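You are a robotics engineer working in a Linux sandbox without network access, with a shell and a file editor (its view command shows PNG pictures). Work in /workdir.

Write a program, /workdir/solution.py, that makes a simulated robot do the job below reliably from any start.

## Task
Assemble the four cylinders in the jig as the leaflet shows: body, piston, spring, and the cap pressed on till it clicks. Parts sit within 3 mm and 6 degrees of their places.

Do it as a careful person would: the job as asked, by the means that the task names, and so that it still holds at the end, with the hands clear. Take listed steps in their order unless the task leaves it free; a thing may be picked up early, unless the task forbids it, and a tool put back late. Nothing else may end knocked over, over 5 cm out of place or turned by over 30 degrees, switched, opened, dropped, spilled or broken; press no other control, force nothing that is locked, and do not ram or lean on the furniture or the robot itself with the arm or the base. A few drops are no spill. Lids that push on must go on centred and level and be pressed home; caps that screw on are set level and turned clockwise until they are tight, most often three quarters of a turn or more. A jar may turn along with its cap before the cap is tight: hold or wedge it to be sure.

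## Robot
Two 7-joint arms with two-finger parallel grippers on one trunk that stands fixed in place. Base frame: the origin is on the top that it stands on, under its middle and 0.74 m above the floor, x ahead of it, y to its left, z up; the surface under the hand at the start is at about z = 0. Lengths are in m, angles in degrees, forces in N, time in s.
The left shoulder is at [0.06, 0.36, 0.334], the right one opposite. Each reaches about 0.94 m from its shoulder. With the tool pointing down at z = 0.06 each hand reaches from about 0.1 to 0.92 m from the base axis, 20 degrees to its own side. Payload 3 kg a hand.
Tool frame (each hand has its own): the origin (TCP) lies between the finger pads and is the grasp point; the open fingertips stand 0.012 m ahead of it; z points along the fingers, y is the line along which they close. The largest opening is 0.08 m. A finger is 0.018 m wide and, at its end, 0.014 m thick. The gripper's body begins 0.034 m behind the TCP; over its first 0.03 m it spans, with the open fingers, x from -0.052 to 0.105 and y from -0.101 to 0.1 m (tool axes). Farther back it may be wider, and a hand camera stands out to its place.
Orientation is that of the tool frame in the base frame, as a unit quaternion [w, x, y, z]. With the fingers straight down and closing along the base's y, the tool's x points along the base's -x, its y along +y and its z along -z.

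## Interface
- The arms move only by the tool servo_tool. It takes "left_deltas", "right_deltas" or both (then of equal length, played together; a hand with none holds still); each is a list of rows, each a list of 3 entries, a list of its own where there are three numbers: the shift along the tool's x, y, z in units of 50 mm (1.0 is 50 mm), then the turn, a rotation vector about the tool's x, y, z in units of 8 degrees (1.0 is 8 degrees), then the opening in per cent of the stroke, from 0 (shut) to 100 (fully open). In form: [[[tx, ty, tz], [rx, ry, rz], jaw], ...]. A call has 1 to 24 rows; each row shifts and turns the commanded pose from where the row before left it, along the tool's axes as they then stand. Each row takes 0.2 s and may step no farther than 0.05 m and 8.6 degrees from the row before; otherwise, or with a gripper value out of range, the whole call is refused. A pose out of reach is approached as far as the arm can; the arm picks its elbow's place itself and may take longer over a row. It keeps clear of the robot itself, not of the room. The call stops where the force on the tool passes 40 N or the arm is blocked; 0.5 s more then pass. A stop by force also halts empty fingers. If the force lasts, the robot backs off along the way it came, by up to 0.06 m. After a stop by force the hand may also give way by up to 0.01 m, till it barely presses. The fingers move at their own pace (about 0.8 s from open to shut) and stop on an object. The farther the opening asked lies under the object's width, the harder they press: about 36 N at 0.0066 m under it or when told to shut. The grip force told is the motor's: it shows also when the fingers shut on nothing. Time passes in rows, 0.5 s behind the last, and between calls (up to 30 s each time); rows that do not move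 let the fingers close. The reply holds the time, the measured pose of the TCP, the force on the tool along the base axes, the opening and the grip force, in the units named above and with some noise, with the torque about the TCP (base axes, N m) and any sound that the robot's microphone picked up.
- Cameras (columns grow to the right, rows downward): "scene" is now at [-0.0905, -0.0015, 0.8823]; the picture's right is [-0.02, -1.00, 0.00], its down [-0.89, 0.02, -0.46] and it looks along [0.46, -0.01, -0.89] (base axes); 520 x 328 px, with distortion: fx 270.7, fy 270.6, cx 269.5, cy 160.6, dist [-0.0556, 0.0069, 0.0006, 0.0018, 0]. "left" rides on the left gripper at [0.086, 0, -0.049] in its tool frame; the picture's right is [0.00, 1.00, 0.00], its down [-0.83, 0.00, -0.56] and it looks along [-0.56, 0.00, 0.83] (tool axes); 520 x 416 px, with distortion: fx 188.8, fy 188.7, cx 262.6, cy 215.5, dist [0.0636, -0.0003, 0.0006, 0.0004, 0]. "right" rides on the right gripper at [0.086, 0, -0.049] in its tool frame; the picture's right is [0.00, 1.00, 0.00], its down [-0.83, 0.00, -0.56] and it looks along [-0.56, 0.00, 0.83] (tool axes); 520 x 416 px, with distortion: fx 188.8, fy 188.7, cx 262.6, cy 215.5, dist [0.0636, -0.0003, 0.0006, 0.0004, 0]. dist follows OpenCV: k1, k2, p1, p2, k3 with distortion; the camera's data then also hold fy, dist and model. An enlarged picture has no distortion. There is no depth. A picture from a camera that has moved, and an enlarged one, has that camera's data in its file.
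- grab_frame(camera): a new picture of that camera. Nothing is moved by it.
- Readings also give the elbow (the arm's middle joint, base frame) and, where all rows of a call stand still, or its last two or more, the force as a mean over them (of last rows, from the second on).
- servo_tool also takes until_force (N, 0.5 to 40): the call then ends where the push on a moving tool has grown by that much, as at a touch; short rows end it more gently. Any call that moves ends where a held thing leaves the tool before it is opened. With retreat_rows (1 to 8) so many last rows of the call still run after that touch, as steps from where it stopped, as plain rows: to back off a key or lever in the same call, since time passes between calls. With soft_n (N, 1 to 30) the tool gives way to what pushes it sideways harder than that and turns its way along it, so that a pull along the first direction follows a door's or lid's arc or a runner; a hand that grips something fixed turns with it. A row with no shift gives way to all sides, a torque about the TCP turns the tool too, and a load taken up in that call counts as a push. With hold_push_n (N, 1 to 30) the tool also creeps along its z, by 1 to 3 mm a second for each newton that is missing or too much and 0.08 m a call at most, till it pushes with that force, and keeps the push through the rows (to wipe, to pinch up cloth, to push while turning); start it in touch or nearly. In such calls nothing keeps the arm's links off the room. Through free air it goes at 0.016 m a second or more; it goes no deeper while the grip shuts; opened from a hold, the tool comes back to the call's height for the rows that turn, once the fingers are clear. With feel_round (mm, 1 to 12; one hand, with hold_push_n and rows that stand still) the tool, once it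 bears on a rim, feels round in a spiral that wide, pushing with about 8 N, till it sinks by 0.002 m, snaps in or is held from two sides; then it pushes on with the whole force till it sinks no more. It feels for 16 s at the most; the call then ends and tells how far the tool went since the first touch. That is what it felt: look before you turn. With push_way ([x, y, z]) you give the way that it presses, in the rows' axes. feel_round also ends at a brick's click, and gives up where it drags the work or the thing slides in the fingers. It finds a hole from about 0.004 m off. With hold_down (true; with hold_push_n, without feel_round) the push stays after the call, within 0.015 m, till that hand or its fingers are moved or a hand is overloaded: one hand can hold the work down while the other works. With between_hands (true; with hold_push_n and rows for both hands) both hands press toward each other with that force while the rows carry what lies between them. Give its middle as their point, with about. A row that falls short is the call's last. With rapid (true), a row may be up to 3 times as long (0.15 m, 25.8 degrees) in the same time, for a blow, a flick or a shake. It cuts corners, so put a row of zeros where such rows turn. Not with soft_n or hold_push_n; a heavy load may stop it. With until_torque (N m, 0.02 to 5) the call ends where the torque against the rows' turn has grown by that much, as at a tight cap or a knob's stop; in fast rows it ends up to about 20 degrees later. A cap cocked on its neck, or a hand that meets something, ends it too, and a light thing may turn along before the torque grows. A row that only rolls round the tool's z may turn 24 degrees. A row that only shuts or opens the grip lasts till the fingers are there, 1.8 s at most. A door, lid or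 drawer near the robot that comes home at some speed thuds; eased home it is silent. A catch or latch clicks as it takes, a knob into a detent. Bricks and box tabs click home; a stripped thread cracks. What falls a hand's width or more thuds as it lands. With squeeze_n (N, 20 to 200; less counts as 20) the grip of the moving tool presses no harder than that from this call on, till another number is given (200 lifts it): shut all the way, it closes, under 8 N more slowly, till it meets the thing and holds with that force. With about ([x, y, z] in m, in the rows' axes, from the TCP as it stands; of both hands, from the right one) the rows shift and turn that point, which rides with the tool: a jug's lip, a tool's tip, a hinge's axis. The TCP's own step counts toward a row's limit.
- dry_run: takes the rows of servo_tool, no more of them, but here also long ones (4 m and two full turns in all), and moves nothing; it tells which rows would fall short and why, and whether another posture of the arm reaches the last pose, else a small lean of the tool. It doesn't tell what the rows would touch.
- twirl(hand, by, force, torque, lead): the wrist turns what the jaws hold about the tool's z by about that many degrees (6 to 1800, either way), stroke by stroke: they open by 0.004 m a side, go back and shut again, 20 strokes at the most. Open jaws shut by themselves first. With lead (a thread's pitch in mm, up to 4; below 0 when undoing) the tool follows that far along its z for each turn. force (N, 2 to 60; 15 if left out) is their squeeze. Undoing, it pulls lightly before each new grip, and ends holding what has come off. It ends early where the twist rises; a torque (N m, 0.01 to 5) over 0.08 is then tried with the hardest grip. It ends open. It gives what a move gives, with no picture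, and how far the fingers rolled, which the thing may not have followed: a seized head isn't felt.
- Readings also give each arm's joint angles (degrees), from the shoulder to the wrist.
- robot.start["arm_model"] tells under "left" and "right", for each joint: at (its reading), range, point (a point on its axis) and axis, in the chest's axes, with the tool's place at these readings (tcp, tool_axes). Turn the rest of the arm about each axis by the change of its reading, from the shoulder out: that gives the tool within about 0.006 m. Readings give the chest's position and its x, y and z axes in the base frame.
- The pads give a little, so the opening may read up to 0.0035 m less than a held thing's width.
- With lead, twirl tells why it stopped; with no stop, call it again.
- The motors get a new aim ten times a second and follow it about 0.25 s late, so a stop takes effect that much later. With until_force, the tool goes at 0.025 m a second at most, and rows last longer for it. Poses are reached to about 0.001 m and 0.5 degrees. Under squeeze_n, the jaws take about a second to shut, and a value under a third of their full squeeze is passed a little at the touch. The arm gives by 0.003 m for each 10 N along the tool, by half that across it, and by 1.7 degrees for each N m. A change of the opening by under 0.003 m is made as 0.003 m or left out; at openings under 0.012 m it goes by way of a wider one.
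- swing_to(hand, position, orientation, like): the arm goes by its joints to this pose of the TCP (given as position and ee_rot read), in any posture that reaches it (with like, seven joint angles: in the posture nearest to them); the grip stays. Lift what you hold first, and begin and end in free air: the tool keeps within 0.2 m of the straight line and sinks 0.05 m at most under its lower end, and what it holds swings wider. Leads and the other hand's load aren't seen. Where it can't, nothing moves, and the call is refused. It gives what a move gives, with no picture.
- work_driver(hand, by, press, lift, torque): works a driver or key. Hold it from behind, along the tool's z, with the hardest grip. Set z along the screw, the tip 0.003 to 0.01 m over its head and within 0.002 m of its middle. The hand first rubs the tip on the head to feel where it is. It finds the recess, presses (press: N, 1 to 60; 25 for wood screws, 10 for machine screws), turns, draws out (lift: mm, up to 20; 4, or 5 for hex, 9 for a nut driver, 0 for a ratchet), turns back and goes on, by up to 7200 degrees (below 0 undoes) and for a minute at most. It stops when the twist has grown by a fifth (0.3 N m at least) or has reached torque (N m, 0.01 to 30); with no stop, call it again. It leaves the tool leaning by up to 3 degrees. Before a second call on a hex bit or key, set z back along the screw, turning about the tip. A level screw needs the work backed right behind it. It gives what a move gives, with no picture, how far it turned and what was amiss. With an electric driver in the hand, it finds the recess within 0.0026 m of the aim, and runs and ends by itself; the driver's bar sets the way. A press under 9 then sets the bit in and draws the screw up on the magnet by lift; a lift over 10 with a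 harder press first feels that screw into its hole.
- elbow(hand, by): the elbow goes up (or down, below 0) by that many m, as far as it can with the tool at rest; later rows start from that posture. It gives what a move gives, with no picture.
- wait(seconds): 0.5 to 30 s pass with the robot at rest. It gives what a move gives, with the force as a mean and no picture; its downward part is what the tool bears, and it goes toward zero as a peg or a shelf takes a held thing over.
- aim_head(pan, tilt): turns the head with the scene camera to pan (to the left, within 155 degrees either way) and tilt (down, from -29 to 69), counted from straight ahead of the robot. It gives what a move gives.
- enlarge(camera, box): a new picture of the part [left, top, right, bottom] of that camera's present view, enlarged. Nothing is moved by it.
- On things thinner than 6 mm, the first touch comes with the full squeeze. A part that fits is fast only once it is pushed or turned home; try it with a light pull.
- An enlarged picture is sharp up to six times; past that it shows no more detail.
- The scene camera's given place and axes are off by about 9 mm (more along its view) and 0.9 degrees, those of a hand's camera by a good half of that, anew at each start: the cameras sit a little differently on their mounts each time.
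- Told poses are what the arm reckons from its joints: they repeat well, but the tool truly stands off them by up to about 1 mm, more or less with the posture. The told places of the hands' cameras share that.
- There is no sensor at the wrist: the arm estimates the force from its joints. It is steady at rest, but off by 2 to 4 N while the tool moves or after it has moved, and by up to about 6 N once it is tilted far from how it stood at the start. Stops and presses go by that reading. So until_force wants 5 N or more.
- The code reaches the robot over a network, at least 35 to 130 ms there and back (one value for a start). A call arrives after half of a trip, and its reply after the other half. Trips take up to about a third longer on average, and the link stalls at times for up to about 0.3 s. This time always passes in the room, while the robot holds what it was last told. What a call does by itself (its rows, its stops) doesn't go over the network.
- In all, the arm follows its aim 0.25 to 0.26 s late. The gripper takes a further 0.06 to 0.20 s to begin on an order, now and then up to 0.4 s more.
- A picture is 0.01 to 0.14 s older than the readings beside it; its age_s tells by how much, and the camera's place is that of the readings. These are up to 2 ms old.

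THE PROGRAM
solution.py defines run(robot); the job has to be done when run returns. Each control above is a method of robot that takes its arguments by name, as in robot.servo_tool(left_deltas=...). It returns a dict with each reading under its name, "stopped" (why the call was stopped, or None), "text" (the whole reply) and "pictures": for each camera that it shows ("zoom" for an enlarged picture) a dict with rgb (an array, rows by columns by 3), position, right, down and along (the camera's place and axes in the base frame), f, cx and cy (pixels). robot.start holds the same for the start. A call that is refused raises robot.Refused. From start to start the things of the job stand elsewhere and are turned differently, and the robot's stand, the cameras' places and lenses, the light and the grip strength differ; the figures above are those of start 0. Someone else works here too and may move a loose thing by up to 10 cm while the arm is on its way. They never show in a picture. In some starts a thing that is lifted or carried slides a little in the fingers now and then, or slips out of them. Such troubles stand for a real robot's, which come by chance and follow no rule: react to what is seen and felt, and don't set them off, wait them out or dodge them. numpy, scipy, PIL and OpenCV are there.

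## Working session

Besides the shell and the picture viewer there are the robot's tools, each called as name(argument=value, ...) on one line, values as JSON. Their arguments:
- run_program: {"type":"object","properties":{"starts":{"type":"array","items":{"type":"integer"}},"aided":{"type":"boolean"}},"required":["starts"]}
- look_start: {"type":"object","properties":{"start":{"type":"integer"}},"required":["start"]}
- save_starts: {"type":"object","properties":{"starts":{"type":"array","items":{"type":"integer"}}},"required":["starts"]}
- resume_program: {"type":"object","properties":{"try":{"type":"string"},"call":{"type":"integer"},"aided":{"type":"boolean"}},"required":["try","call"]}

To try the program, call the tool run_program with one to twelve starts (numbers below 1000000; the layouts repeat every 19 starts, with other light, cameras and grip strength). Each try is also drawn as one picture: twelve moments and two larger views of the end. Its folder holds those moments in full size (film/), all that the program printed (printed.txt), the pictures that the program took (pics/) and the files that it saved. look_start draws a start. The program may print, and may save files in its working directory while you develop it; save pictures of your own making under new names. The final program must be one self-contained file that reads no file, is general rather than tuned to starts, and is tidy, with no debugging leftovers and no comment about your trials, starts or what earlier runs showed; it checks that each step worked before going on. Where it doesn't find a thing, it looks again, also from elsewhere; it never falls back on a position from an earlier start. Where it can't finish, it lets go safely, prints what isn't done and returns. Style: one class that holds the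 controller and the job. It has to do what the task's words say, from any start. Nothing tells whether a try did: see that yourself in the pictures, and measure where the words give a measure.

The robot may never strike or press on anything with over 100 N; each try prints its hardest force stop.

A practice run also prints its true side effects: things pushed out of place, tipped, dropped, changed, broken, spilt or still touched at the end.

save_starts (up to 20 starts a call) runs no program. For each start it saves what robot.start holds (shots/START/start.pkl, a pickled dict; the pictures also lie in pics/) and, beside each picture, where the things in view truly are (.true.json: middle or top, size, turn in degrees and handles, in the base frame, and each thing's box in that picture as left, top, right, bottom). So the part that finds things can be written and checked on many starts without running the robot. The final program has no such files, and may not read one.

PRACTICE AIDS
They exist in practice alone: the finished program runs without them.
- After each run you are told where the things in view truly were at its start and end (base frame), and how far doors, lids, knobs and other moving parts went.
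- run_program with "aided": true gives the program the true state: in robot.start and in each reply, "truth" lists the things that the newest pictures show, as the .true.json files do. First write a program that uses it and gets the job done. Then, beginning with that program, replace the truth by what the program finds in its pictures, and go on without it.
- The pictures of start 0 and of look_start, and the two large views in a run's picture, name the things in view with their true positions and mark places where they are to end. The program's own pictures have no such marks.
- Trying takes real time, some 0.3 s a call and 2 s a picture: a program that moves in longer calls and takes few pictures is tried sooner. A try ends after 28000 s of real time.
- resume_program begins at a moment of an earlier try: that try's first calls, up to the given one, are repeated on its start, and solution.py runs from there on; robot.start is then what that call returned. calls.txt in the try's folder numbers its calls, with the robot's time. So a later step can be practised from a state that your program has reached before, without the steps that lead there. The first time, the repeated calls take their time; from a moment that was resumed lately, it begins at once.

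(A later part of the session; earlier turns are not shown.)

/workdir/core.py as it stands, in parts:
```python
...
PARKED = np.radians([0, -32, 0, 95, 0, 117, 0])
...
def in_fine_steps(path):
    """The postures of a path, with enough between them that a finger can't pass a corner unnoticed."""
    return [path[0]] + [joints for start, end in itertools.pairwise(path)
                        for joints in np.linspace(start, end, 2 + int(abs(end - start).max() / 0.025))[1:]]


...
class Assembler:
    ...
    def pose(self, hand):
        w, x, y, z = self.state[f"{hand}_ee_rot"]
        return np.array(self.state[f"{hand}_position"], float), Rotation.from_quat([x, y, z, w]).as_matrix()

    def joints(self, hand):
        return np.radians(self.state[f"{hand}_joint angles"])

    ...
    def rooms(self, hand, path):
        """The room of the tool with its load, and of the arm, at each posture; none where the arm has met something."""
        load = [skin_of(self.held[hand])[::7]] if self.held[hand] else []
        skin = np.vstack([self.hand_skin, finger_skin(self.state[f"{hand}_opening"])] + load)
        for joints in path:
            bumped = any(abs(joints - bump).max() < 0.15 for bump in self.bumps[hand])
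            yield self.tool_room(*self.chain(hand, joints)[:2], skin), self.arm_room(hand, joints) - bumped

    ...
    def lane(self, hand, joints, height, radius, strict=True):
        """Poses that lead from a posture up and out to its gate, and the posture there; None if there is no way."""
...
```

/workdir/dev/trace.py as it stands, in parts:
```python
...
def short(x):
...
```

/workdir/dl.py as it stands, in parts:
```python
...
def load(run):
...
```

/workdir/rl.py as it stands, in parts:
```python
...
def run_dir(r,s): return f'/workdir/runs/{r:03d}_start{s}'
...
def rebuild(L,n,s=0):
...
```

View /workdir/o.png

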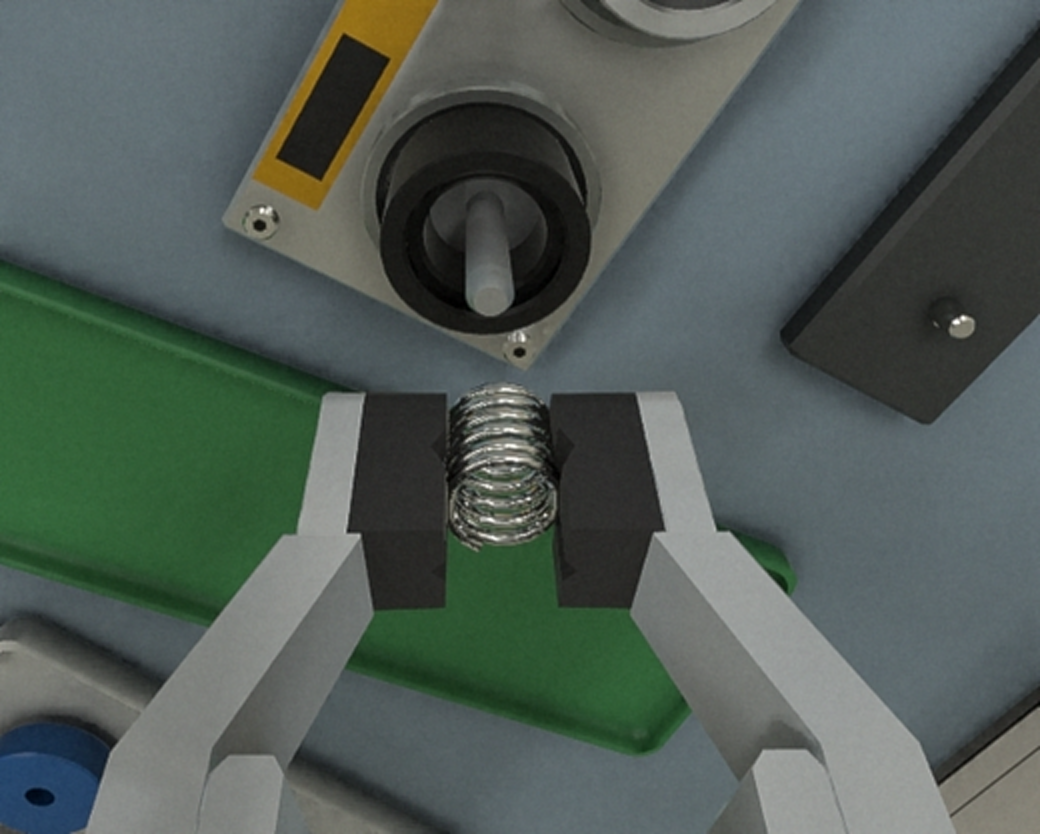

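```bash
cd /workdir && cat > t115.py <<'EOF'
from rl import *
np.set_printoptions(precision=3,suppress=True,linewidth=220)
for s,n in ((172,326),(177,163)):
    L=load(run_dir(51,s)); a=rebuild(L,n,s); h='left'
    c=[c for c in L if c.get('call')=='ease_off' and c['n0']==n][0]; a.held=c['held']
    q=a.joints(h); print(s,short(list(a.pose(h))),short(q),'rooms',np.array(list(a.rooms(h,[q])))*1e3)
    for height, radius in ((0.11, 0), (0.15, 0), (0.15, 0.26), (0.22, 0.26), (0.3, 0.32), (0.36, 0.37)):
        st=a.lane(h,q,height,radius); out=st or a.lane(h,q,height,radius,strict=False); back=a.lane(h,PARKED,height,radius)
        if out is None: print(height,radius,'no lane'); continue
        r=np.array(list(a.rooms(h,in_fine_steps([out[1],back[1]]))))*1e3
        print(height,radius,'strict' if st else 'loose',short(out[0][1][0]),short(out[1]),'tool',r[:8,0].round(),r[:,0].min().round(),'arm',r[:8,1].round(),r[:,1].min().round(),r[:,1].argmin(),len(r))
EOF
python3 t115.py; grep -n "#15[89]\|#16[0-7]" runs/051_start177/trace.txt | cut -c1-260; grep -n "#32[6-9]\|#33[0-9]" runs/051_start172/trace.txt | cut -c1-260
```

```text
172 [[133.4, -204.1, 53.6], R(yaw -77 tilt -20)] q[65, 32, 9, 127, -65, 4, 59] rooms [[27.128 19.739]]
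0.11 0 strict [179.7, -106.8, 110.0] q[49, 15, 15, 146, -60, -1, 47] tool [ 91.  87.  92.  97. 103. 108. 114. 120.] 87.0 arm [127. 128. 131. 134. 139. 144. 149. 156.] 127.0 0 84
0.15 0 loose [133.8, -203.8, 150.0] q[48, 19, 30, 134, -43, 13, 39] tool [27. 17. 12. 13. 20. 32. 48. 68.] 12.0 arm [-1731. -1704. -1331.  -223.    41.    49.    58.    68.] -1731.0 0 74
0.15 0.26 loose [171.2, -124.9, 150.0] q[35, 10, 36, 148, -37, 5, 28] tool [133. 129. 130. 136. 142. 147. 151. 154.] 129.0 arm [-1055.  -235.   113.   117.   122.   127.   133.   140.] -1055.0 0 80
0.22 0.26 loose [171.2, -124.9, 220.0] q[19, -8, 61, 149, 21, 16, -15] tool [182. 179. 177. 177. 178. 180. 184. 189.] 177.0 arm [-1667. -1661. -1656. -1640. -1634. -1615. -1587. -1540.] -1667.0 0 72
0.3 0.32 loose [196.8, -70.6, 300.0] q[32, -29, 42, 152, 37, 35, -31] tool [279. 277. 283. 288. 291. 292. 295. 299.] 277.0 arm [-1576. -1558. -1551. -1529. -1499. -1492. -1116.    -6.] -1576.0 0 58
0.36 0.37 loose [218.2, -25.4, 360.0] q[32, -40, 32, 152, 35, 48, -35] tool [343. 351. 348. 350. 358. 364. 364. 364.] 343.0 arm [-1468. -1459. -1287.  -788.    37.   218.   219.   221.] -1468.0 0 48
177 [[359.0, 361.3, 685.8], R(yaw -0 tilt 0)] q[2, -31, -1, 95, 0, 117, 0] rooms [[643.697 495.355]]
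0.11 0 strict [358.9, 361.4, 685.7] q[2, -31, -1, 95, 0, 117, 0] tool [644. 639. 640.] 639.0 arm [495. 493. 491.] 491.0 2 3
0.15 0 strict [358.9, 361.4, 685.7] q[2, -31, -1, 95, 0, 117, 0] tool [644. 639. 640.] 639.0 arm [495. 493. 491.] 491.0 2 3
0.15 0.26 strict [358.9, 361.4, 685.7] q[2, -31, -1, 95, 0, 117, 0] tool [644. 639. 640.] 639.0 arm [495. 493. 491.] 491.0 2 3
0.22 0.26 strict [358.9, 361.4, 685.7] q[2, -31, -1, 95, 0, 117, 0] tool [644. 639. 640.] 639.0 arm [495. 493. 491.] 491.0 2 3
0.3 0.32 strict [380.2, 361.5, 685.7] q[2, -28, -1, 92, 0, 116, 0] tool [644. 639. 640.] 639.0 arm [497. 495. 493.] 493.0 2 3
0.36 0.37 strict [430.2, 361.7, 685.7] q[2, -20, -1, 86, 0, 115, 0] tool [636. 633. 634.] 633.0 arm [493. 491. 490.] 490.0 2 3
25:  #158 servo_tool t=209.5 left p=[0.2981, 0.1138, 0.0424] F=[-0.4, 0.1, 0.1] op=0.0391/27.3 q=[ 22.  14.  20. 156.  -4.  26.  16.] stop=stopped in row 9 (left hand): the force on the tool changed by as much []
28:  #158-161 t=212 cpu0.1 leave_on[left, 1] -> None
30:    #161-161 t=212 cpu3.2 plan_grasp -> [right, [310.1, 366.4, 33.6], R(yaw 0 tilt 15), q[66, 71, 4, 49, 11, 67, 63]]
31:    #163-164 t=224 cpu0.2 ease_off[left] -> None
32:    #167-171 t=233 cpu0.3 measure[right, [<silver body [310.1, 366.4, 3.7] ax[0.0, 0.0, 1.0]>], 0.0180, -0.0000, q[66, 71, 4, 49, 11, 67, 63]] -> [<silver body [309.0, 366.7, 3.7] ax[0.0, 0.0, 1.0]>] | off truth [-1.0, 0.7, -0.8] tilt 0
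36:  #161-177 t=244 cpu4.5 pick[<silver body [310.1, 366.4, 3.7] ax[0.0, 0.0, 1.0]>, 2] -> right held <silver body [-7.9, 0.1, 28.6] ax[0.26, -0.0, -0.97]> holds True
43:#161-187 t=257 cpu5.3 add_part[2] -> None stacks [1, 1, 1, 0] clicked []
137:        #326-327 t=522 cpu0.0 ease_off[left] -> None
138:        #327-328 t=524 cpu0.0 ease_off[left] -> None
139:        #328-329 t=525 cpu0.0 ease_off[left] -> None
140:        #329-331 t=528 cpu0.4 ease_off[left] -> None
141:  #337 servo_tool t=549.0 left p=[0.4997, -0.2207, 0.0217] F=[-2.4, -1.5, 1.6] op=0.0119/28.4 q=[ 53.  64.  14.  70. -66.  69. -52.] stop=stopped in row 10 (left hand): the force on the tool changed by as muc []
142:    #335-337 t=549 cpu0.0 lower -> 0.0019 F=[-2.4, -1.5, 1.6]
143:  #326-339 t=552 cpu5.7 put_down[left] -> None held <spring [-9.7, 1.8, 13.6] ax[0.91, -0.26, -0.33]> tilt 46 lean 28 at [499.7, -220.7, 21.7]
144:  #339-340 t=554 cpu0.0 search_seats[left, spring, [499.7, -220.7, 21.7]] -> None stacks [3, 3, 2, 2] clicked []
```

```bash
cd /workdir; ls; wc -l src/*.py; cat build.sh
```

```text
__pycache__
a.pkl
a.txt
a1.png
a2.png
a3.png
a4.png
b.pkl
b.txt
ba.py
build.sh
cache
cache.py
cam.py
chk.py
core.py
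core_036.py
core_043.py
dev
dl.py
drops.py
final_043.py
held_springs.pkl
inc.py
k1.txt
k2.txt
kin.py
kin2.py
kin3.py
kinsim.py
lay2.py
lint.py
mont.py
new1.py
new2.py
new3.py
o.png
o1.png
o2.png
pics
pm.py
rl.py
runs
seat.py
seg.py
seq.py
shots
solution.py
solution_037.py
src
src_024
src_025
src_028
src_029
src_031
src_033
src_034
src_036
src_037
src_043
src_old3
src_old4
start0
sub.py
t1.py
t10.py
t100.py
t101.py
t102.py
t103.py
t104.py
t105.py
t106.py
t107.py
t108.py
t109.py
t11.py
t110.py
t111.py
t112.py
t113.py
t114.py
t115.py
t12.py
t13.py
t14.py
t15.py
t16.py
t17.py
t18.py
t19.py
t2.py
t20.py
t21.py
t22.py
t23.py
t24.py
t25.py
t26.py
t27.py
t28.py
t29.py
t3.py
t30.py
t31.py
t32.py
t33.py
t34.py
t35.py
t36.py
t37.py
t38.py
t39.py
t4.py
t40.py
t41.py
t42.py
t43.py
t44.py
t45.py
t46.py
t47.py
t48.py
t49.py
t5.py
t50.py
t51.py
t52.py
t53.py
t54.py
t55.py
t56.py
t57.py
t58.py
t59.py
t6.py
t60.py
t61.py
t62.py
t63.py
t64.py
t65.py
t66.py
t67.py
t68.py
t69.py
t7.py
t70.py
t71.py
t72.py
t73.py
t74.py
t75.py
t76.py
t8.py
t80.py
t81.py
t82.py
t83.py
t84.py
t85.py
t9.py
t90.py
t91.py
t92.py
t93.py
t94.py
t95.py
t96.py
t97.py
t98.py
t99.py
tr.sh
um.py
v
xlib.py
   107 src/00_head.py
   214 src/10_geom.py
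   108 src/12_map.py
   185 src/14_shapes.py
    47 src/15_fit.py
   231 src/16_find.py
   113 src/17_grasp.py
   184 src/20_motion.py
   167 src/30_travel.py
    63 src/40_calib.py
   153 src/50_search.py
   308 src/60_handle.py
    65 src/70_job.py
  1945 total
#!/bin/bash
cd /workdir; cat src/*.py > core.py
if [ -n "$1" ]; then cat core.py dev/log.py dev/$1.py > solution.py; else cp core.py solution.py; fi
if [ -n "$2" ]; then sed -i "s/^SLIP = 0/SLIP = $2/" solution.py; fi
python3 -m py_compile solution.py
```

```bash
cd /workdir; cat src/00_head.py src/60_handle.py src/70_job.py
```

```text
"""Assembles four pneumatic cylinders in their jig: bodies, pistons, springs, caps."""
import functools
import heapq
import itertools
import re
from types import SimpleNamespace

import cv2
import numpy as np
from scipy import ndimage
from scipy.optimize import least_squares, minimize
from scipy.spatial.transform import Rotation

HANDS = ("left", "right")
UP = np.array([0.0, 0.0, 1.0])
CUBE = np.array(list(itertools.product((-1.0, 1.0), repeat=3)))
STROKE = 0.08
CAMERA_ON_TOOL = np.array([0.086, 0.0, -0.049])
CAMERA_AXES = Rotation.from_euler("YZ", [-34.21, 90], degrees=True).as_matrix()

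# Directions in colour space; the cameras draw brightness more sharply than hue.
YELLOW = np.array([0.0, 1.0, -1.0])
GREY = np.array([0.3, 0.59, 0.11], np.float32)
EDGE_COLOURS = np.array([GREY, [0.15, -0.15, 0], [-0.075, -0.075, 0.15]]).T

# The jig, in the frame of its label strip: x toward the seats, y along their row.
STRIP_HEIGHT = 0.014
SEAT_PITCH = 0.068
SEAT_BEHIND_STRIP = 0.0365
STRIP_SIZE = (0.016, 0.250)
LABEL_SIZE = (0.011, 0.032)
PLATE_MIDDLE, PLATE_SIZE, PLATE_HEIGHT = (0.032, 0, 0), (0.083, 0.281), 0.019

# Sections of the round things as (radius, height) in mm, counterclockwise.
BODY_OUTSIDE = [(0, 0), (20, 0.3), (20, 24.4), (19.4, 25), (15.7, 25), (14.85, 24.2)]
ROD = [(4, 4.6), (4, 36), (2.75, 39), (0, 39)]
SECTIONS = {
    "narrow body": BODY_OUTSIDE + [(14.85, 22), (12.7, 22), (11.85, 20.5), (11.85, 3), (0, 3)],
    "wide body": BODY_OUTSIDE + [(14.85, 3), (0, 3)],
    "small piston": [(0, 0), (11.5, 0.3), (11.5, 4.6)] + ROD,
    "large piston": [(0, 0), (14.5, 0.3), (14.5, 4.6)] + ROD,
    "spring": [(5.5, 0), (7, 0), (7, 14), (5.5, 14)],
    "coil": [(5.4, 0), (7, 0)],
    "cap": [(4.5, 0), (14.6, 0), (14.6, 3.1), (19.3, 3.1), (19.9, 3.7), (19.9, 11.3), (19.3, 12), (4.5, 12)],
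    "seat": [(25.5, 0), (25.5, 5), (22.8, 5), (20.7, 3), (20.7, 0)]}

# The parts: section, colour, a spot on the face that shows it (radius, height), and the grip's height and width.
PARTS = {
    "black body": ("narrow body", "black", (0.0175, 0.025), 0.022, 0.040),
    "red body": ("wide body", "red", (0.0175, 0.025), 0.022, 0.040),
    "silver body": ("wide body", "silver", (0.0175, 0.025), 0.022, 0.040),
    "cap": ("cap", "blue", (0.012, 0.012), 0.0105, 0.040),
    "silver piston": ("small piston", "silver", (0.008, 0.0046), 0.032, 0.008),
    "black piston": ("large piston", "black", (0.010, 0.0046), 0.032, 0.008),
    "spring": ("spring", "silver", (0.0062, 0.0135), 0.007, 0.014)}
COIL_PITCH, COIL_SLANT = 0.00235, 4

# The score from which on a sighting counts: in a search, at a close look, and for a spring that turns up anew.
SEARCH_SCORE, CLOSE_SCORE, STRAY_SCORE = 0.45, 0.32, 0.5

# The area of new edges (square mm) from which on a spot is worth a close look.
FRESH_AREA = 80

# Body, piston, spring and cap: the height of the part's foot where it can first touch and where it is let go,
# and the score from which on it counts as seen in its place.
STEPS = [(0.019, 0.014, 0.45), (0.039, 0.017, 0.45), (0.056, 0.040, 0.55), (0.056, 0.037, 0.45)]
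SPRING_AT_REST = 0.0216

# The tilts at which the hand can work just over the bench.
TILT_RANGE = (-22, 46)

# Room (degrees) that each joint should keep from the ends of its range.
JOINT_ROOM = np.radians([20, 15, 20, 20, 18, 15, 25])
JOINT_LEAST_ROOM = np.radians([8, 8, 8, 3, 6, 6, 8])
EASY_REACH = 0.68
PARKED = np.radians([0, -32, 0, 95, 0, 117, 0])

# The strain of a posture up to which a part is fitted, and what it counts to set a part down for a new grasp instead.
MOST_STRAIN, REGRASP_COST = 3.0, 6.0

# The fingers' opening beyond a part's width, their opening for pressing a cap, and the most lean for going in.
JAW_ROOM, PRESS_OPENING, MOST_LEAN = 0.013, 0.014, 10

# The last stretch of the way to a grasp, which runs along the fingers, and how far their tips stay over the floor.
APPROACH, TIP_ROOM = 0.018, 0.0023

# Where one hand may pass a part to the other, and from how far off the other closes in.
PASSING_SPOTS, PASSING_ROOM = np.array([(0.45, 0, 0.22), (0.45, 0, 0.3), (0.4, 0, 0.4)]), 0.1

# Tries for each step, and the shift (ahead, aside) and height of the stands for each new search of the whole station.
TRIES_PER_STEP = 12
SEARCH_STANDS = [((0.04, 0.04), 0.3), ((0.15, 0.0), 0.33), ((-0.04, -0.04), 0.27), ((0.12, 0.1), 0.33)]

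# Views of the label strip for calibrating a hand camera: roll, tilt, distance and shift of the aim.
CALIBRATION_STANDS = [(0, 30, 0.2, (0, -0.08)), (0, 20, 0.17, (0, 0.09)), (-60, 0, 0.14, (0.04, 0.05)),
                      (0, -10, 0.11, (0.04, 0)), (60, 0, 0.14, (0.02, -0.04)), (120, 0, 0.14, (0, 0.04))]

# The map of heights: its corner, its cells' size and number.
MAP_CORNER, MAP_CELL, MAP_SHAPE = np.array([-0.4, -1.1]), 0.0025, (600, 880)
FOOT_RADIUS = 0.113
STATION_HALF_WIDTH, NEAREST_WALL, WALL_BEHIND_STRIP = 0.6, 0.525, 0.485
TRAY_FLOOR, TRAY_RIM, CHUTE_FLOOR = 0.004, 0.011, 0.028
HOLDER_HEIGHT, STOCK_HEIGHT, TALLEST = 0.018, 0.056, 0.27

# The hand as boxes (low and high corner) in the tool frame: body, side block, camera, wrist.
HAND_BOXES = [((-0.022, -0.102, -0.12), (0.022, 0.102, -0.034)), ((-0.053, -0.016, -0.085), (-0.02, 0.016, -0.043)),
              ((0.07, -0.013, -0.082), (0.106, 0.013, -0.047)), ((-0.045, -0.045, -0.22), (0.045, 0.045, -0.105))]

    # ---------------------------------------------------------------- handling

    def crowding(self, place, axes, fingers, maps):
        """A cost for how far the fingers reach into what these maps show, and how near the hand comes to anything."""
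        points, room = place + fingers @ axes.T, self.tool_room(place, axes, self.hand_skin)
        into = np.clip([heights[map_cells(points)] - points[:, 2] for heights in maps], 0, 0.02)
        return 20 * np.tanh(np.sum(25 * into.max(1) + 150 * into.mean(1))) + 400 * max(0.006 - room, 0)

    def plan(self, options, opening=None, taken=None, most_strain=np.inf):
        """The best of some poses (cost, hand, place, axes) low over the bench, as (hand, place, axes, joints), or None.

        The fingers have the given opening, or else the one for the part that is to be taken.
        Where a grasp has failed before, they keep farther off the things around.
        """
        def fingers(place, axes):
            if not taken:
                return finger_skin(opening)
            handle = handle_at(taken, place)
            return finger_skin(handle.width + 0.002, opening_for(handle, place, axes))

        approach, maps = APPROACH if taken else 0.0, [self.heights]
        if taken and any(np.linalg.norm(failed[1] - middle_of(taken)) < 0.04 for failed in self.failed_grasps):
            maps.append(cv2.dilate(self.heights, np.ones((5, 5))))
        options = [(cost + self.crowding(place, axes, fingers(place, axes), maps) + 0.6 * self.is_parked(hand),
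                    hand, place, axes) for cost, hand, place, axes in options]
        for hand, place, axes, joints in itertools.islice(self.easiest(options), 200):
            if self.strain(hand, joints) < most_strain and self.arm_room(hand, joints) > 0:
                hover = self.hover_over(hand, place - approach * axes[:, 2], axes, joints)
                if hover and self.route(hand, PARKED, hover[2]):
                    return hand, place, axes, joints
        return None

    def hover_over(self, hand, place, axes, joints):
        """The lowest clear pose over this one from which there is a way up, as (place, axes, joints), or None."""
        for rise in (0.02, 0.035, 0.05, 0.07, 0.1, 0.14):
            path = self.follow(hand, joints, [(place + UP * rise, axes)])
            if path and self.is_clear(hand, path[-1:], 0.01) and self.lane(hand, path[-1], 0.15, 0):
                return place + UP * rise, axes, path[-1]
        return None

    def come_over(self, hand, place, axes, joints):
        hover = self.hover_over(hand, place, axes, joints)
        return hover is not None and self.travel(hand, *hover)

    def lower(self, hand, place, axes, stretch):
        """Goes down to a pose, feeling its way over the last stretch; returns by how much it stayed above."""
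        near = place + stretch
        if self.pose(hand)[0][2] < near[2] or self.glide(hand, near, axes, step=0.005, until_force=10):
            self.glide(hand, place, axes, step=0.00125, until_force=6)
        return self.pose(hand)[0][2] - place[2]

    def rise(self, hand, by):
        self.glide(hand, self.pose(hand)[0] + UP * by, step=0.012)

    def holds(self, hand):
        """Whether the fingers' opening bears out that the hand has its part, and nothing else along with it."""
        held, opening = self.held[hand], self.state[f"{hand}_opening"]
        return held is not None and held.width - 0.004 < opening < span_of(held) + 0.0003

    def let_go(self, hand):
        self.set_jaw(hand, self.state[f"{hand}_opening"] + 0.012)
        self.held[hand] = None

    def seat_cost(self, hand, seat, tilt):
        """How awkward it is for a hand to work over a seat at this tilt; at worst it sets the part down again."""
        options = [(0, hand, self.seats[seat].place + UP * 0.04, tool_axes(yaw, tilt)) for yaw in range(0, 360, 30)]
        choice = self.plan(options, PRESS_OPENING, most_strain=MOST_STRAIN - 0.5)
        return REGRASP_COST if choice is None else self.strain(hand, choice[3])

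    def plan_grasp(self, thing, seat, hands):
        """The grasp that suits both the part's place and its seat, or None; one like those that failed comes last."""
        options = []
        for (cost, place, axes, held), hand in itertools.product(itertools.chain(*map(grasps, handles(thing))), hands):
            cost += self.seat_cost(hand, seat, round(righting_tilt(held))) if can_fit(held) else REGRASP_COST
            for failed_hand, failed_place, failed_axes, _ in self.failed_grasps:
                apart, twisted = np.linalg.norm(place - failed_place), 3 - np.trace(axes.T @ failed_axes)
                cost += failed_hand == hand and apart < 0.035
                cost += (3 + 6 * np.exp(-twisted / 0.1)) * np.exp(-(apart / 0.012) ** 2)
            options.append((cost, hand, place, axes))
        return self.plan(options, taken=thing)

    def pick(self, thing, seat):
        """Tries to take a part up, after a close look at it; returns the hand that tried.

        A part that was swept into the grasp may have tipped on the way, so it is only moved into the open.
        """
        self.parts, self.last_seen = [other for other in self.parts if other is not thing], thing.place
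        self.update_map()
        choice = self.plan_grasp(thing, seat, HANDS)
        if choice is None:
            self.doubted.append(thing)
            return min(HANDS, key=self.is_parked)
        hand, _, axes, joints = choice
        self.update_map([thing])
        self.take_turn(hand)
        seen = self.measure(hand, [thing], 0.018, azimuth(-axes[:, 0]), joints)
        self.update_map()
        exact = seen and self.plan_grasp(seen[0], seat, [hand])
        if exact:
            handle = handle_at(seen[0], exact[1])
            self.grip(handle, *exact)
            if self.holds(hand) and sweep_of(handle, *exact[1:3]) > 0.007:
                self.put_down(hand)
        else:
            self.doubted.append(thing)
        if not self.holds(hand):
            self.failed_grasps.append(exact or choice)
            self.update_map([thing])
        return hand

    def grip(self, thing, hand, place, axes, joints):
        """Shuts the fingers on a part, if they get down beside it, and lifts it."""
        approach = -APPROACH * axes[:, 2]
        self.set_jaw(hand, opening_for(thing, place, axes))
        if not self.come_over(hand, place + approach, axes, joints):
            return
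        short = self.lower(hand, place, axes, approach)
        if self.state["stopped"]:
            self.rise(hand, 0.001)
        if short < 0.007:
            held = self.held[hand] = as_held(thing, *self.pose(hand))
            held.place[1] -= grip_point(held)[1]
            self.set_jaw(hand, 0, squeeze_n=30)
            if not self.holds(hand):
                self.let_go(hand)
        raised = self.pose(hand)[0] + UP * 0.014
        self.servo(hand, self.rows(hand, [(raised, axes), (raised - 0.025 * axes[:, 2], axes)], 0.01))

    def passing_poses(self, giver):
        """Pairs of clear poses in which the hands face each other, a part's top toward the one that is to take it."""
        taker, held = other_hand(giver), self.held[giver]
        top = unit(self.shoulder(taker) - self.shoulder(giver))
        turns = [axes_from(top, across) @ axes_from(held.axis, [0, 1, 0]).T for across in spokes(top, UP, 12)]
        options = [(10 * spot[2], giver, spot - axes @ held.place, axes) for spot in PASSING_SPOTS for axes in turns]
        for giving in self.clear_ones(options, 0.06):
            place = grip_point(carried(held, *giving[1:3])) + PASSING_ROOM * top
            crosswise = [(0, taker, place, axes_from(-top, way * giving[2][:, 0])) for way in (1, -1)]
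            for taking in self.clear_ones(crosswise, 0.06):
                if self.strain(taker, taking[3]) < MOST_STRAIN and self.route(taker, self.joints(taker), taking[3]):
                    yield giving, taking

    def pass_over(self, giver):
        """Turns a part over by passing it to the other hand; returns the hand that then has it."""
        taker, pairs = other_hand(giver), itertools.islice(self.passing_poses(giver), 5)
        taking = next((taking for giving, taking in pairs if self.travel(*giving)), None)
        if taking is None or not self.holds(giver):
            return giver
        thing, keeper = carried(self.held[giver], *self.pose(giver)), giver
        self.set_jaw(taker, thing.width + 2 * JAW_ROOM)
        if self.travel(*taking):
            meeting = grip_point(thing) + 0.006 * thing.axis
            if (self.glide(taker, meeting + 0.03 * thing.axis, step=0.015)
                    and self.glide(taker, meeting, step=0.005, until_force=10)):
                self.held[taker] = in_tool(thing, *self.pose(taker))
                self.set_jaw(taker, 0, squeeze_n=30)
            keeper = taker if self.holds(taker) else giver
            self.let_go(other_hand(keeper))
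            place, axes = self.pose(other_hand(keeper))
            self.glide(other_hand(keeper), place - PASSING_ROOM * axes[:, 2], step=0.015)
        self.take_turn(keeper)
        return keeper

    def bare_spots(self, hand):
        """Roomy spots of bare bench around the jig, in good reach of both arms: (cost, spot), best first."""
        room = ndimage.distance_transform_edt(self.heights < 0.001)[::8, ::8].ravel() * MAP_CELL
        spots = map_places()[::8, ::8].reshape(-1, 3)
        costs = 5 * np.linalg.norm(spots - self.pose(hand)[0], axis=1) - 80 * np.minimum(room, 0.05)
        costs += 20 * (room < 0.025) + 9 * (abs(spots[:, 0] - self.jig[hand][0] - 0.095) > 0.165)
        for arm in HANDS:
            costs += 15 * np.maximum(abs(np.linalg.norm(self.outward(arm, spots), axis=1) - 0.56) - 0.18, 0)
        return [(costs[k] - costs.min(), spots[k]) for k in np.argsort(costs)[:120:2]]

    def put_down(self, hand):
        """Sets the held part on bare bench, as nearly upright as can be; a touch too early rules a spot out.

        One that stays toppled is laid a new way each time, so that the next grasp has another chance.
        """
        held, tilt = self.held[hand], righting_tilt(self.held[hand])
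        height = max(setting_height(held, tilt) - 0.001, lowest_tcp(tilt))
        liked = heading(self.chance.uniform(0, 360)) * 4 * (lean_left(held) > 45)
        for allowed in (0.005, 0.01, 0.02, 0.04):
            options = [(cost - liked @ heading(yaw), hand, spot + UP * height, tool_axes(yaw, tilt))
                       for cost, spot in self.bare_spots(hand) for yaw in range(0, 360, 30)]
            choice = self.plan(options, held.width + JAW_ROOM)
            if choice and self.come_over(*choice):
                if self.lower(*choice[:3], UP * 0.012) < allowed or not self.holds(hand):
                    break
                self.heights = with_things(self.heights, [carried(held, *self.pose(hand))])
                self.rise(hand, 0.05)
        else:
            raise RuntimeError(f"there is no room to set a {held.name} down")
        self.update_map([carried(held, *self.pose(hand))])
        self.let_go(hand)
        self.rise(hand, 0.04)

    # ---------------------------------------------------------------- fitting

    def rigid_stack(self, seat):
        """What shows a clean outline on a seat."""
        return self.stacks[seat][3:] or self.stacks[seat][:2] or [self.seats[seat]]

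    def locate_seat(self, hand, seat, axes, joints):
        """Measures a seat with what stands on it, as this hand reckons; tells whether it was seen."""
        for turn in (0, 90):
            seen = self.measure(hand, self.rigid_stack(seat), 0.006, azimuth(-axes[:, 0]) + turn, joints)
            if seen is not None:
                for thing in [self.seats[seat]] + self.stacks[seat]:
                    thing.place[:2] = seen[0].place[:2]
                return True
        return False

    def line_up(self, hand, seat):
        """Looks how the held part now sits in the fingers; returns where over the seat its foot has to go.

        Across the fingers the part and the seat are taken from one picture, so that the camera's errors cancel.
        """
        place, axes = self.pose(hand)
        thing, below, across = carried(self.held[hand], place, axes), self.rigid_stack(seat), axes[:, 1]
        view = self.enlarge(hand, np.vstack([middle_of(thing) + 0.027 * CUBE, below[0].place + 0.027 * CUBE]))
        fitted = fit_held(view, thing, place, across)
        view.screens = [fitted or thing]
        seen = refine([view], below, np.c_[[across, np.cross(across, UP)], np.zeros((2, 3))])
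        if fitted is None or scorer([view], seen, 0.0004)()[0] < 0.35:
            return self.seats[seat].place
        self.held[hand] = in_tool(fitted, place, axes)
        return self.seats[seat].place + across * (across @ (seen[0].place - below[0].place))

    def upright_over(self, hand, spot, height, axes):
        """The tool pose, nearest to these axes, that holds its part upright with the foot at a height over a spot."""
        held = self.held[hand]
        axes = turned(np.cross(axes @ held.axis, UP)) @ axes
        return np.append(spot[:2], height) - axes @ held.place, axes

    def insert(self, hand, seat):
        """Lowers the held part into its place on a seat; tells whether it went in."""
        held, (entry, home, _) = self.held[hand], STEPS[len(self.stacks[seat])]
        poses = [self.upright_over(hand, self.seats[seat].place, home + 0.002, tool_axes(yaw, righting_tilt(held)))
                 for yaw in range(0, 360, 15)]
        choice = self.plan([(0, hand, *pose) for pose in poses], held.width + JAW_ROOM, most_strain=MOST_STRAIN)
        if choice is None:
            return False
        axes, joints = choice[2:]
        if not self.locate_seat(hand, seat, axes, joints) or not self.holds(hand):
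            return False
        if not self.come_over(hand, *self.upright_over(hand, self.seats[seat].place, entry - 0.015, axes), joints):
            return False
        depth, enough = home - 0.002 * (held.name != "spring"), (entry - home) / 2 + 0.0015
        for offset in [np.zeros(3), *0.0015 * spokes(UP, np.cross(axes[:, 1], UP), 6)[[0, 3, 1, 4, 2, 5]]]:
            if not self.holds(hand):
                return False
            place, axes = self.upright_over(hand, self.line_up(hand, seat) + offset, depth, axes)
            self.glide(hand, np.append(place[:2], self.pose(hand)[0][2]), axes)
            short = self.lower(hand, place, axes, UP * (entry - home + 0.006))
            if short > enough and "body" in held.name and self.holds(hand):
                self.stay(hand, hold_push_n=10, feel_round=4, push_way=(-UP @ axes).tolist())
            if self.pose(hand)[0][2] - place[2] < enough:
                return self.holds(hand)
            self.rise(hand, 0.008)
        self.rise(hand, 0.03)
        return False

    def confirm(self, hand, seat):
        """Counts a seat's next part as fitted if the hand, which is over the seat, sees it in its place."""
        stack = self.stacks[seat]
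        name, (_, home, score) = self.wanted[seat][len(stack)], STEPS[len(stack)]
        thing = make_thing(name, np.append(self.seats[seat].place[:2], SPRING_AT_REST if name == "spring" else home))
        self.update_map([thing])
        (place, axes), region = self.pose(hand), middle_of(thing) + 0.033 * CUBE
        for turn in (0, 60, -60):
            there = not turn or self.go_to_best([(0, hand, place, turned(UP * np.radians(turn)) @ axes)])
            if there and presence(self.enlarge(hand, region), thing, stack[:2]) > score:
                stack.append(thing)
                return

    def leave_on(self, hand, seat):
        self.let_go(hand)
        self.rise(hand, 0.04)
        self.confirm(hand, seat)

    def search_seats(self, hand, name, point):
        """Looks whether a part that was lost near a seat has fallen into its place."""
        self.set_jaw(hand, STROKE)
        for seat in np.argsort([np.linalg.norm((seat.place - point)[:2]) for seat in self.seats]):
            place, due = self.seats[seat].place, self.wanted[seat][len(self.stacks[seat]):][:1]
            if self.missing(name) > 0 and due == [name] and np.linalg.norm((place - point)[:2]) < 0.1:
                if self.go_to_best([(0, hand, place + UP * 0.086, tool_axes(yaw)) for yaw in range(0, 360, 30)]):
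                    self.confirm(hand, seat)

    def press(self, seat):
        """Presses a cap on with the fingertips on both sides of the rod, gently at first, till it clicks."""
        cap, above = self.stacks[seat][-1], UP * (self.stacks[seat][-1].height + 0.025)
        options = [(0, hand, cap.place + above, tool_axes(yaw)) for hand in HANDS for yaw in range(0, 360, 15)]
        choice = self.plan(options, PRESS_OPENING)
        if choice is None:
            return
        hand, _, axes, joints = choice
        self.take_turn(hand)
        self.set_jaw(hand, PRESS_OPENING)
        if not self.locate_seat(hand, seat, axes, joints) or not self.come_over(hand, cap.place + above, axes, joints):
            return
        if self.lower(hand, cap.place + above - UP * 0.016, axes, UP * 0.007) < 0.008:
            for _ in range(10):
                if self.state[f"{hand}_ft_force"][2] > (20 if seat in self.clicked else 31):
                    break
                self.glide(hand, self.pose(hand)[0] - UP * 0.0015)
            self.pressed |= self.clicked & {seat}
        self.rise(hand, 0.04)

    # ---------------------------------------------------------------- the job

    def rank(self, thing, seat):
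        """The order in which parts are taken: what has fallen on the jig, then what stands, the nearest first."""
        return not over_plate(self.jig["left"], middle_of(thing)), not stands(thing), gap(thing, self.seats[seat])

    def add_part(self, seat):
        """One try at fetching the next part for a seat and fitting it."""
        name = self.wanted[seat][len(self.stacks[seat])]
        if self.search_stands and not any(thing.name == name for thing in self.parts):
            self.search_all()
            self.search_lost(name, self.seats[seat].place)
        choices = [thing for thing in self.parts if thing.name == name]
        if not choices:
            return
        missing = self.missing(name)
        hand = self.pick(min(choices, key=lambda thing: self.rank(thing, seat)), seat)
        if self.holds(hand) and is_reversed(self.held[hand]):
            hand = self.pass_over(hand)
        if self.holds(hand) and can_fit(self.held[hand]) and self.insert(hand, seat):
            self.leave_on(hand, seat)
        elif self.holds(hand):
            self.put_down(hand)
        if self.missing(name) > missing:
            self.held[hand] = None
            self.search_seats(hand, name, self.last_seen)
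            self.search_lost(name, self.last_seen)

    def assemble(self):
        """All bodies, then all pistons, all springs and all caps, each cap pressed home at once."""
        for step, seat in itertools.product(range(4), range(4)):
            for _ in range(TRIES_PER_STEP):
                if len(self.stacks[seat]) == step:
                    self.add_part(seat)
                if len(self.stacks[seat]) == 4 and seat not in self.pressed:
                    self.press(seat)

    def finish(self):
        """Sets down what is still held, raises both arms and tells what is not done."""
        for hand in HANDS:
            try:
                if self.holds(hand):
                    self.put_down(hand)
                self.park(hand)
            except Exception as trouble:
                print(f"While clearing away: {trouble}.")
        if not self.stacks:
            print("Not done: no cylinder is assembled.")
        for seat, stack in enumerate(self.stacks):
            if seat not in self.pressed:
                lacking = ", ".join(self.wanted[seat][len(stack):]) or "its cap's click"
                print(f"Not done: cylinder {seat + 1} from the left lacks {lacking}.")

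    def work(self):
        try:
            self.survey()
            self.assemble()
        except Exception as trouble:
            print(f"Stopped: {trouble}.")
        self.finish()


def run(robot):
    Assembler(robot).work()
```

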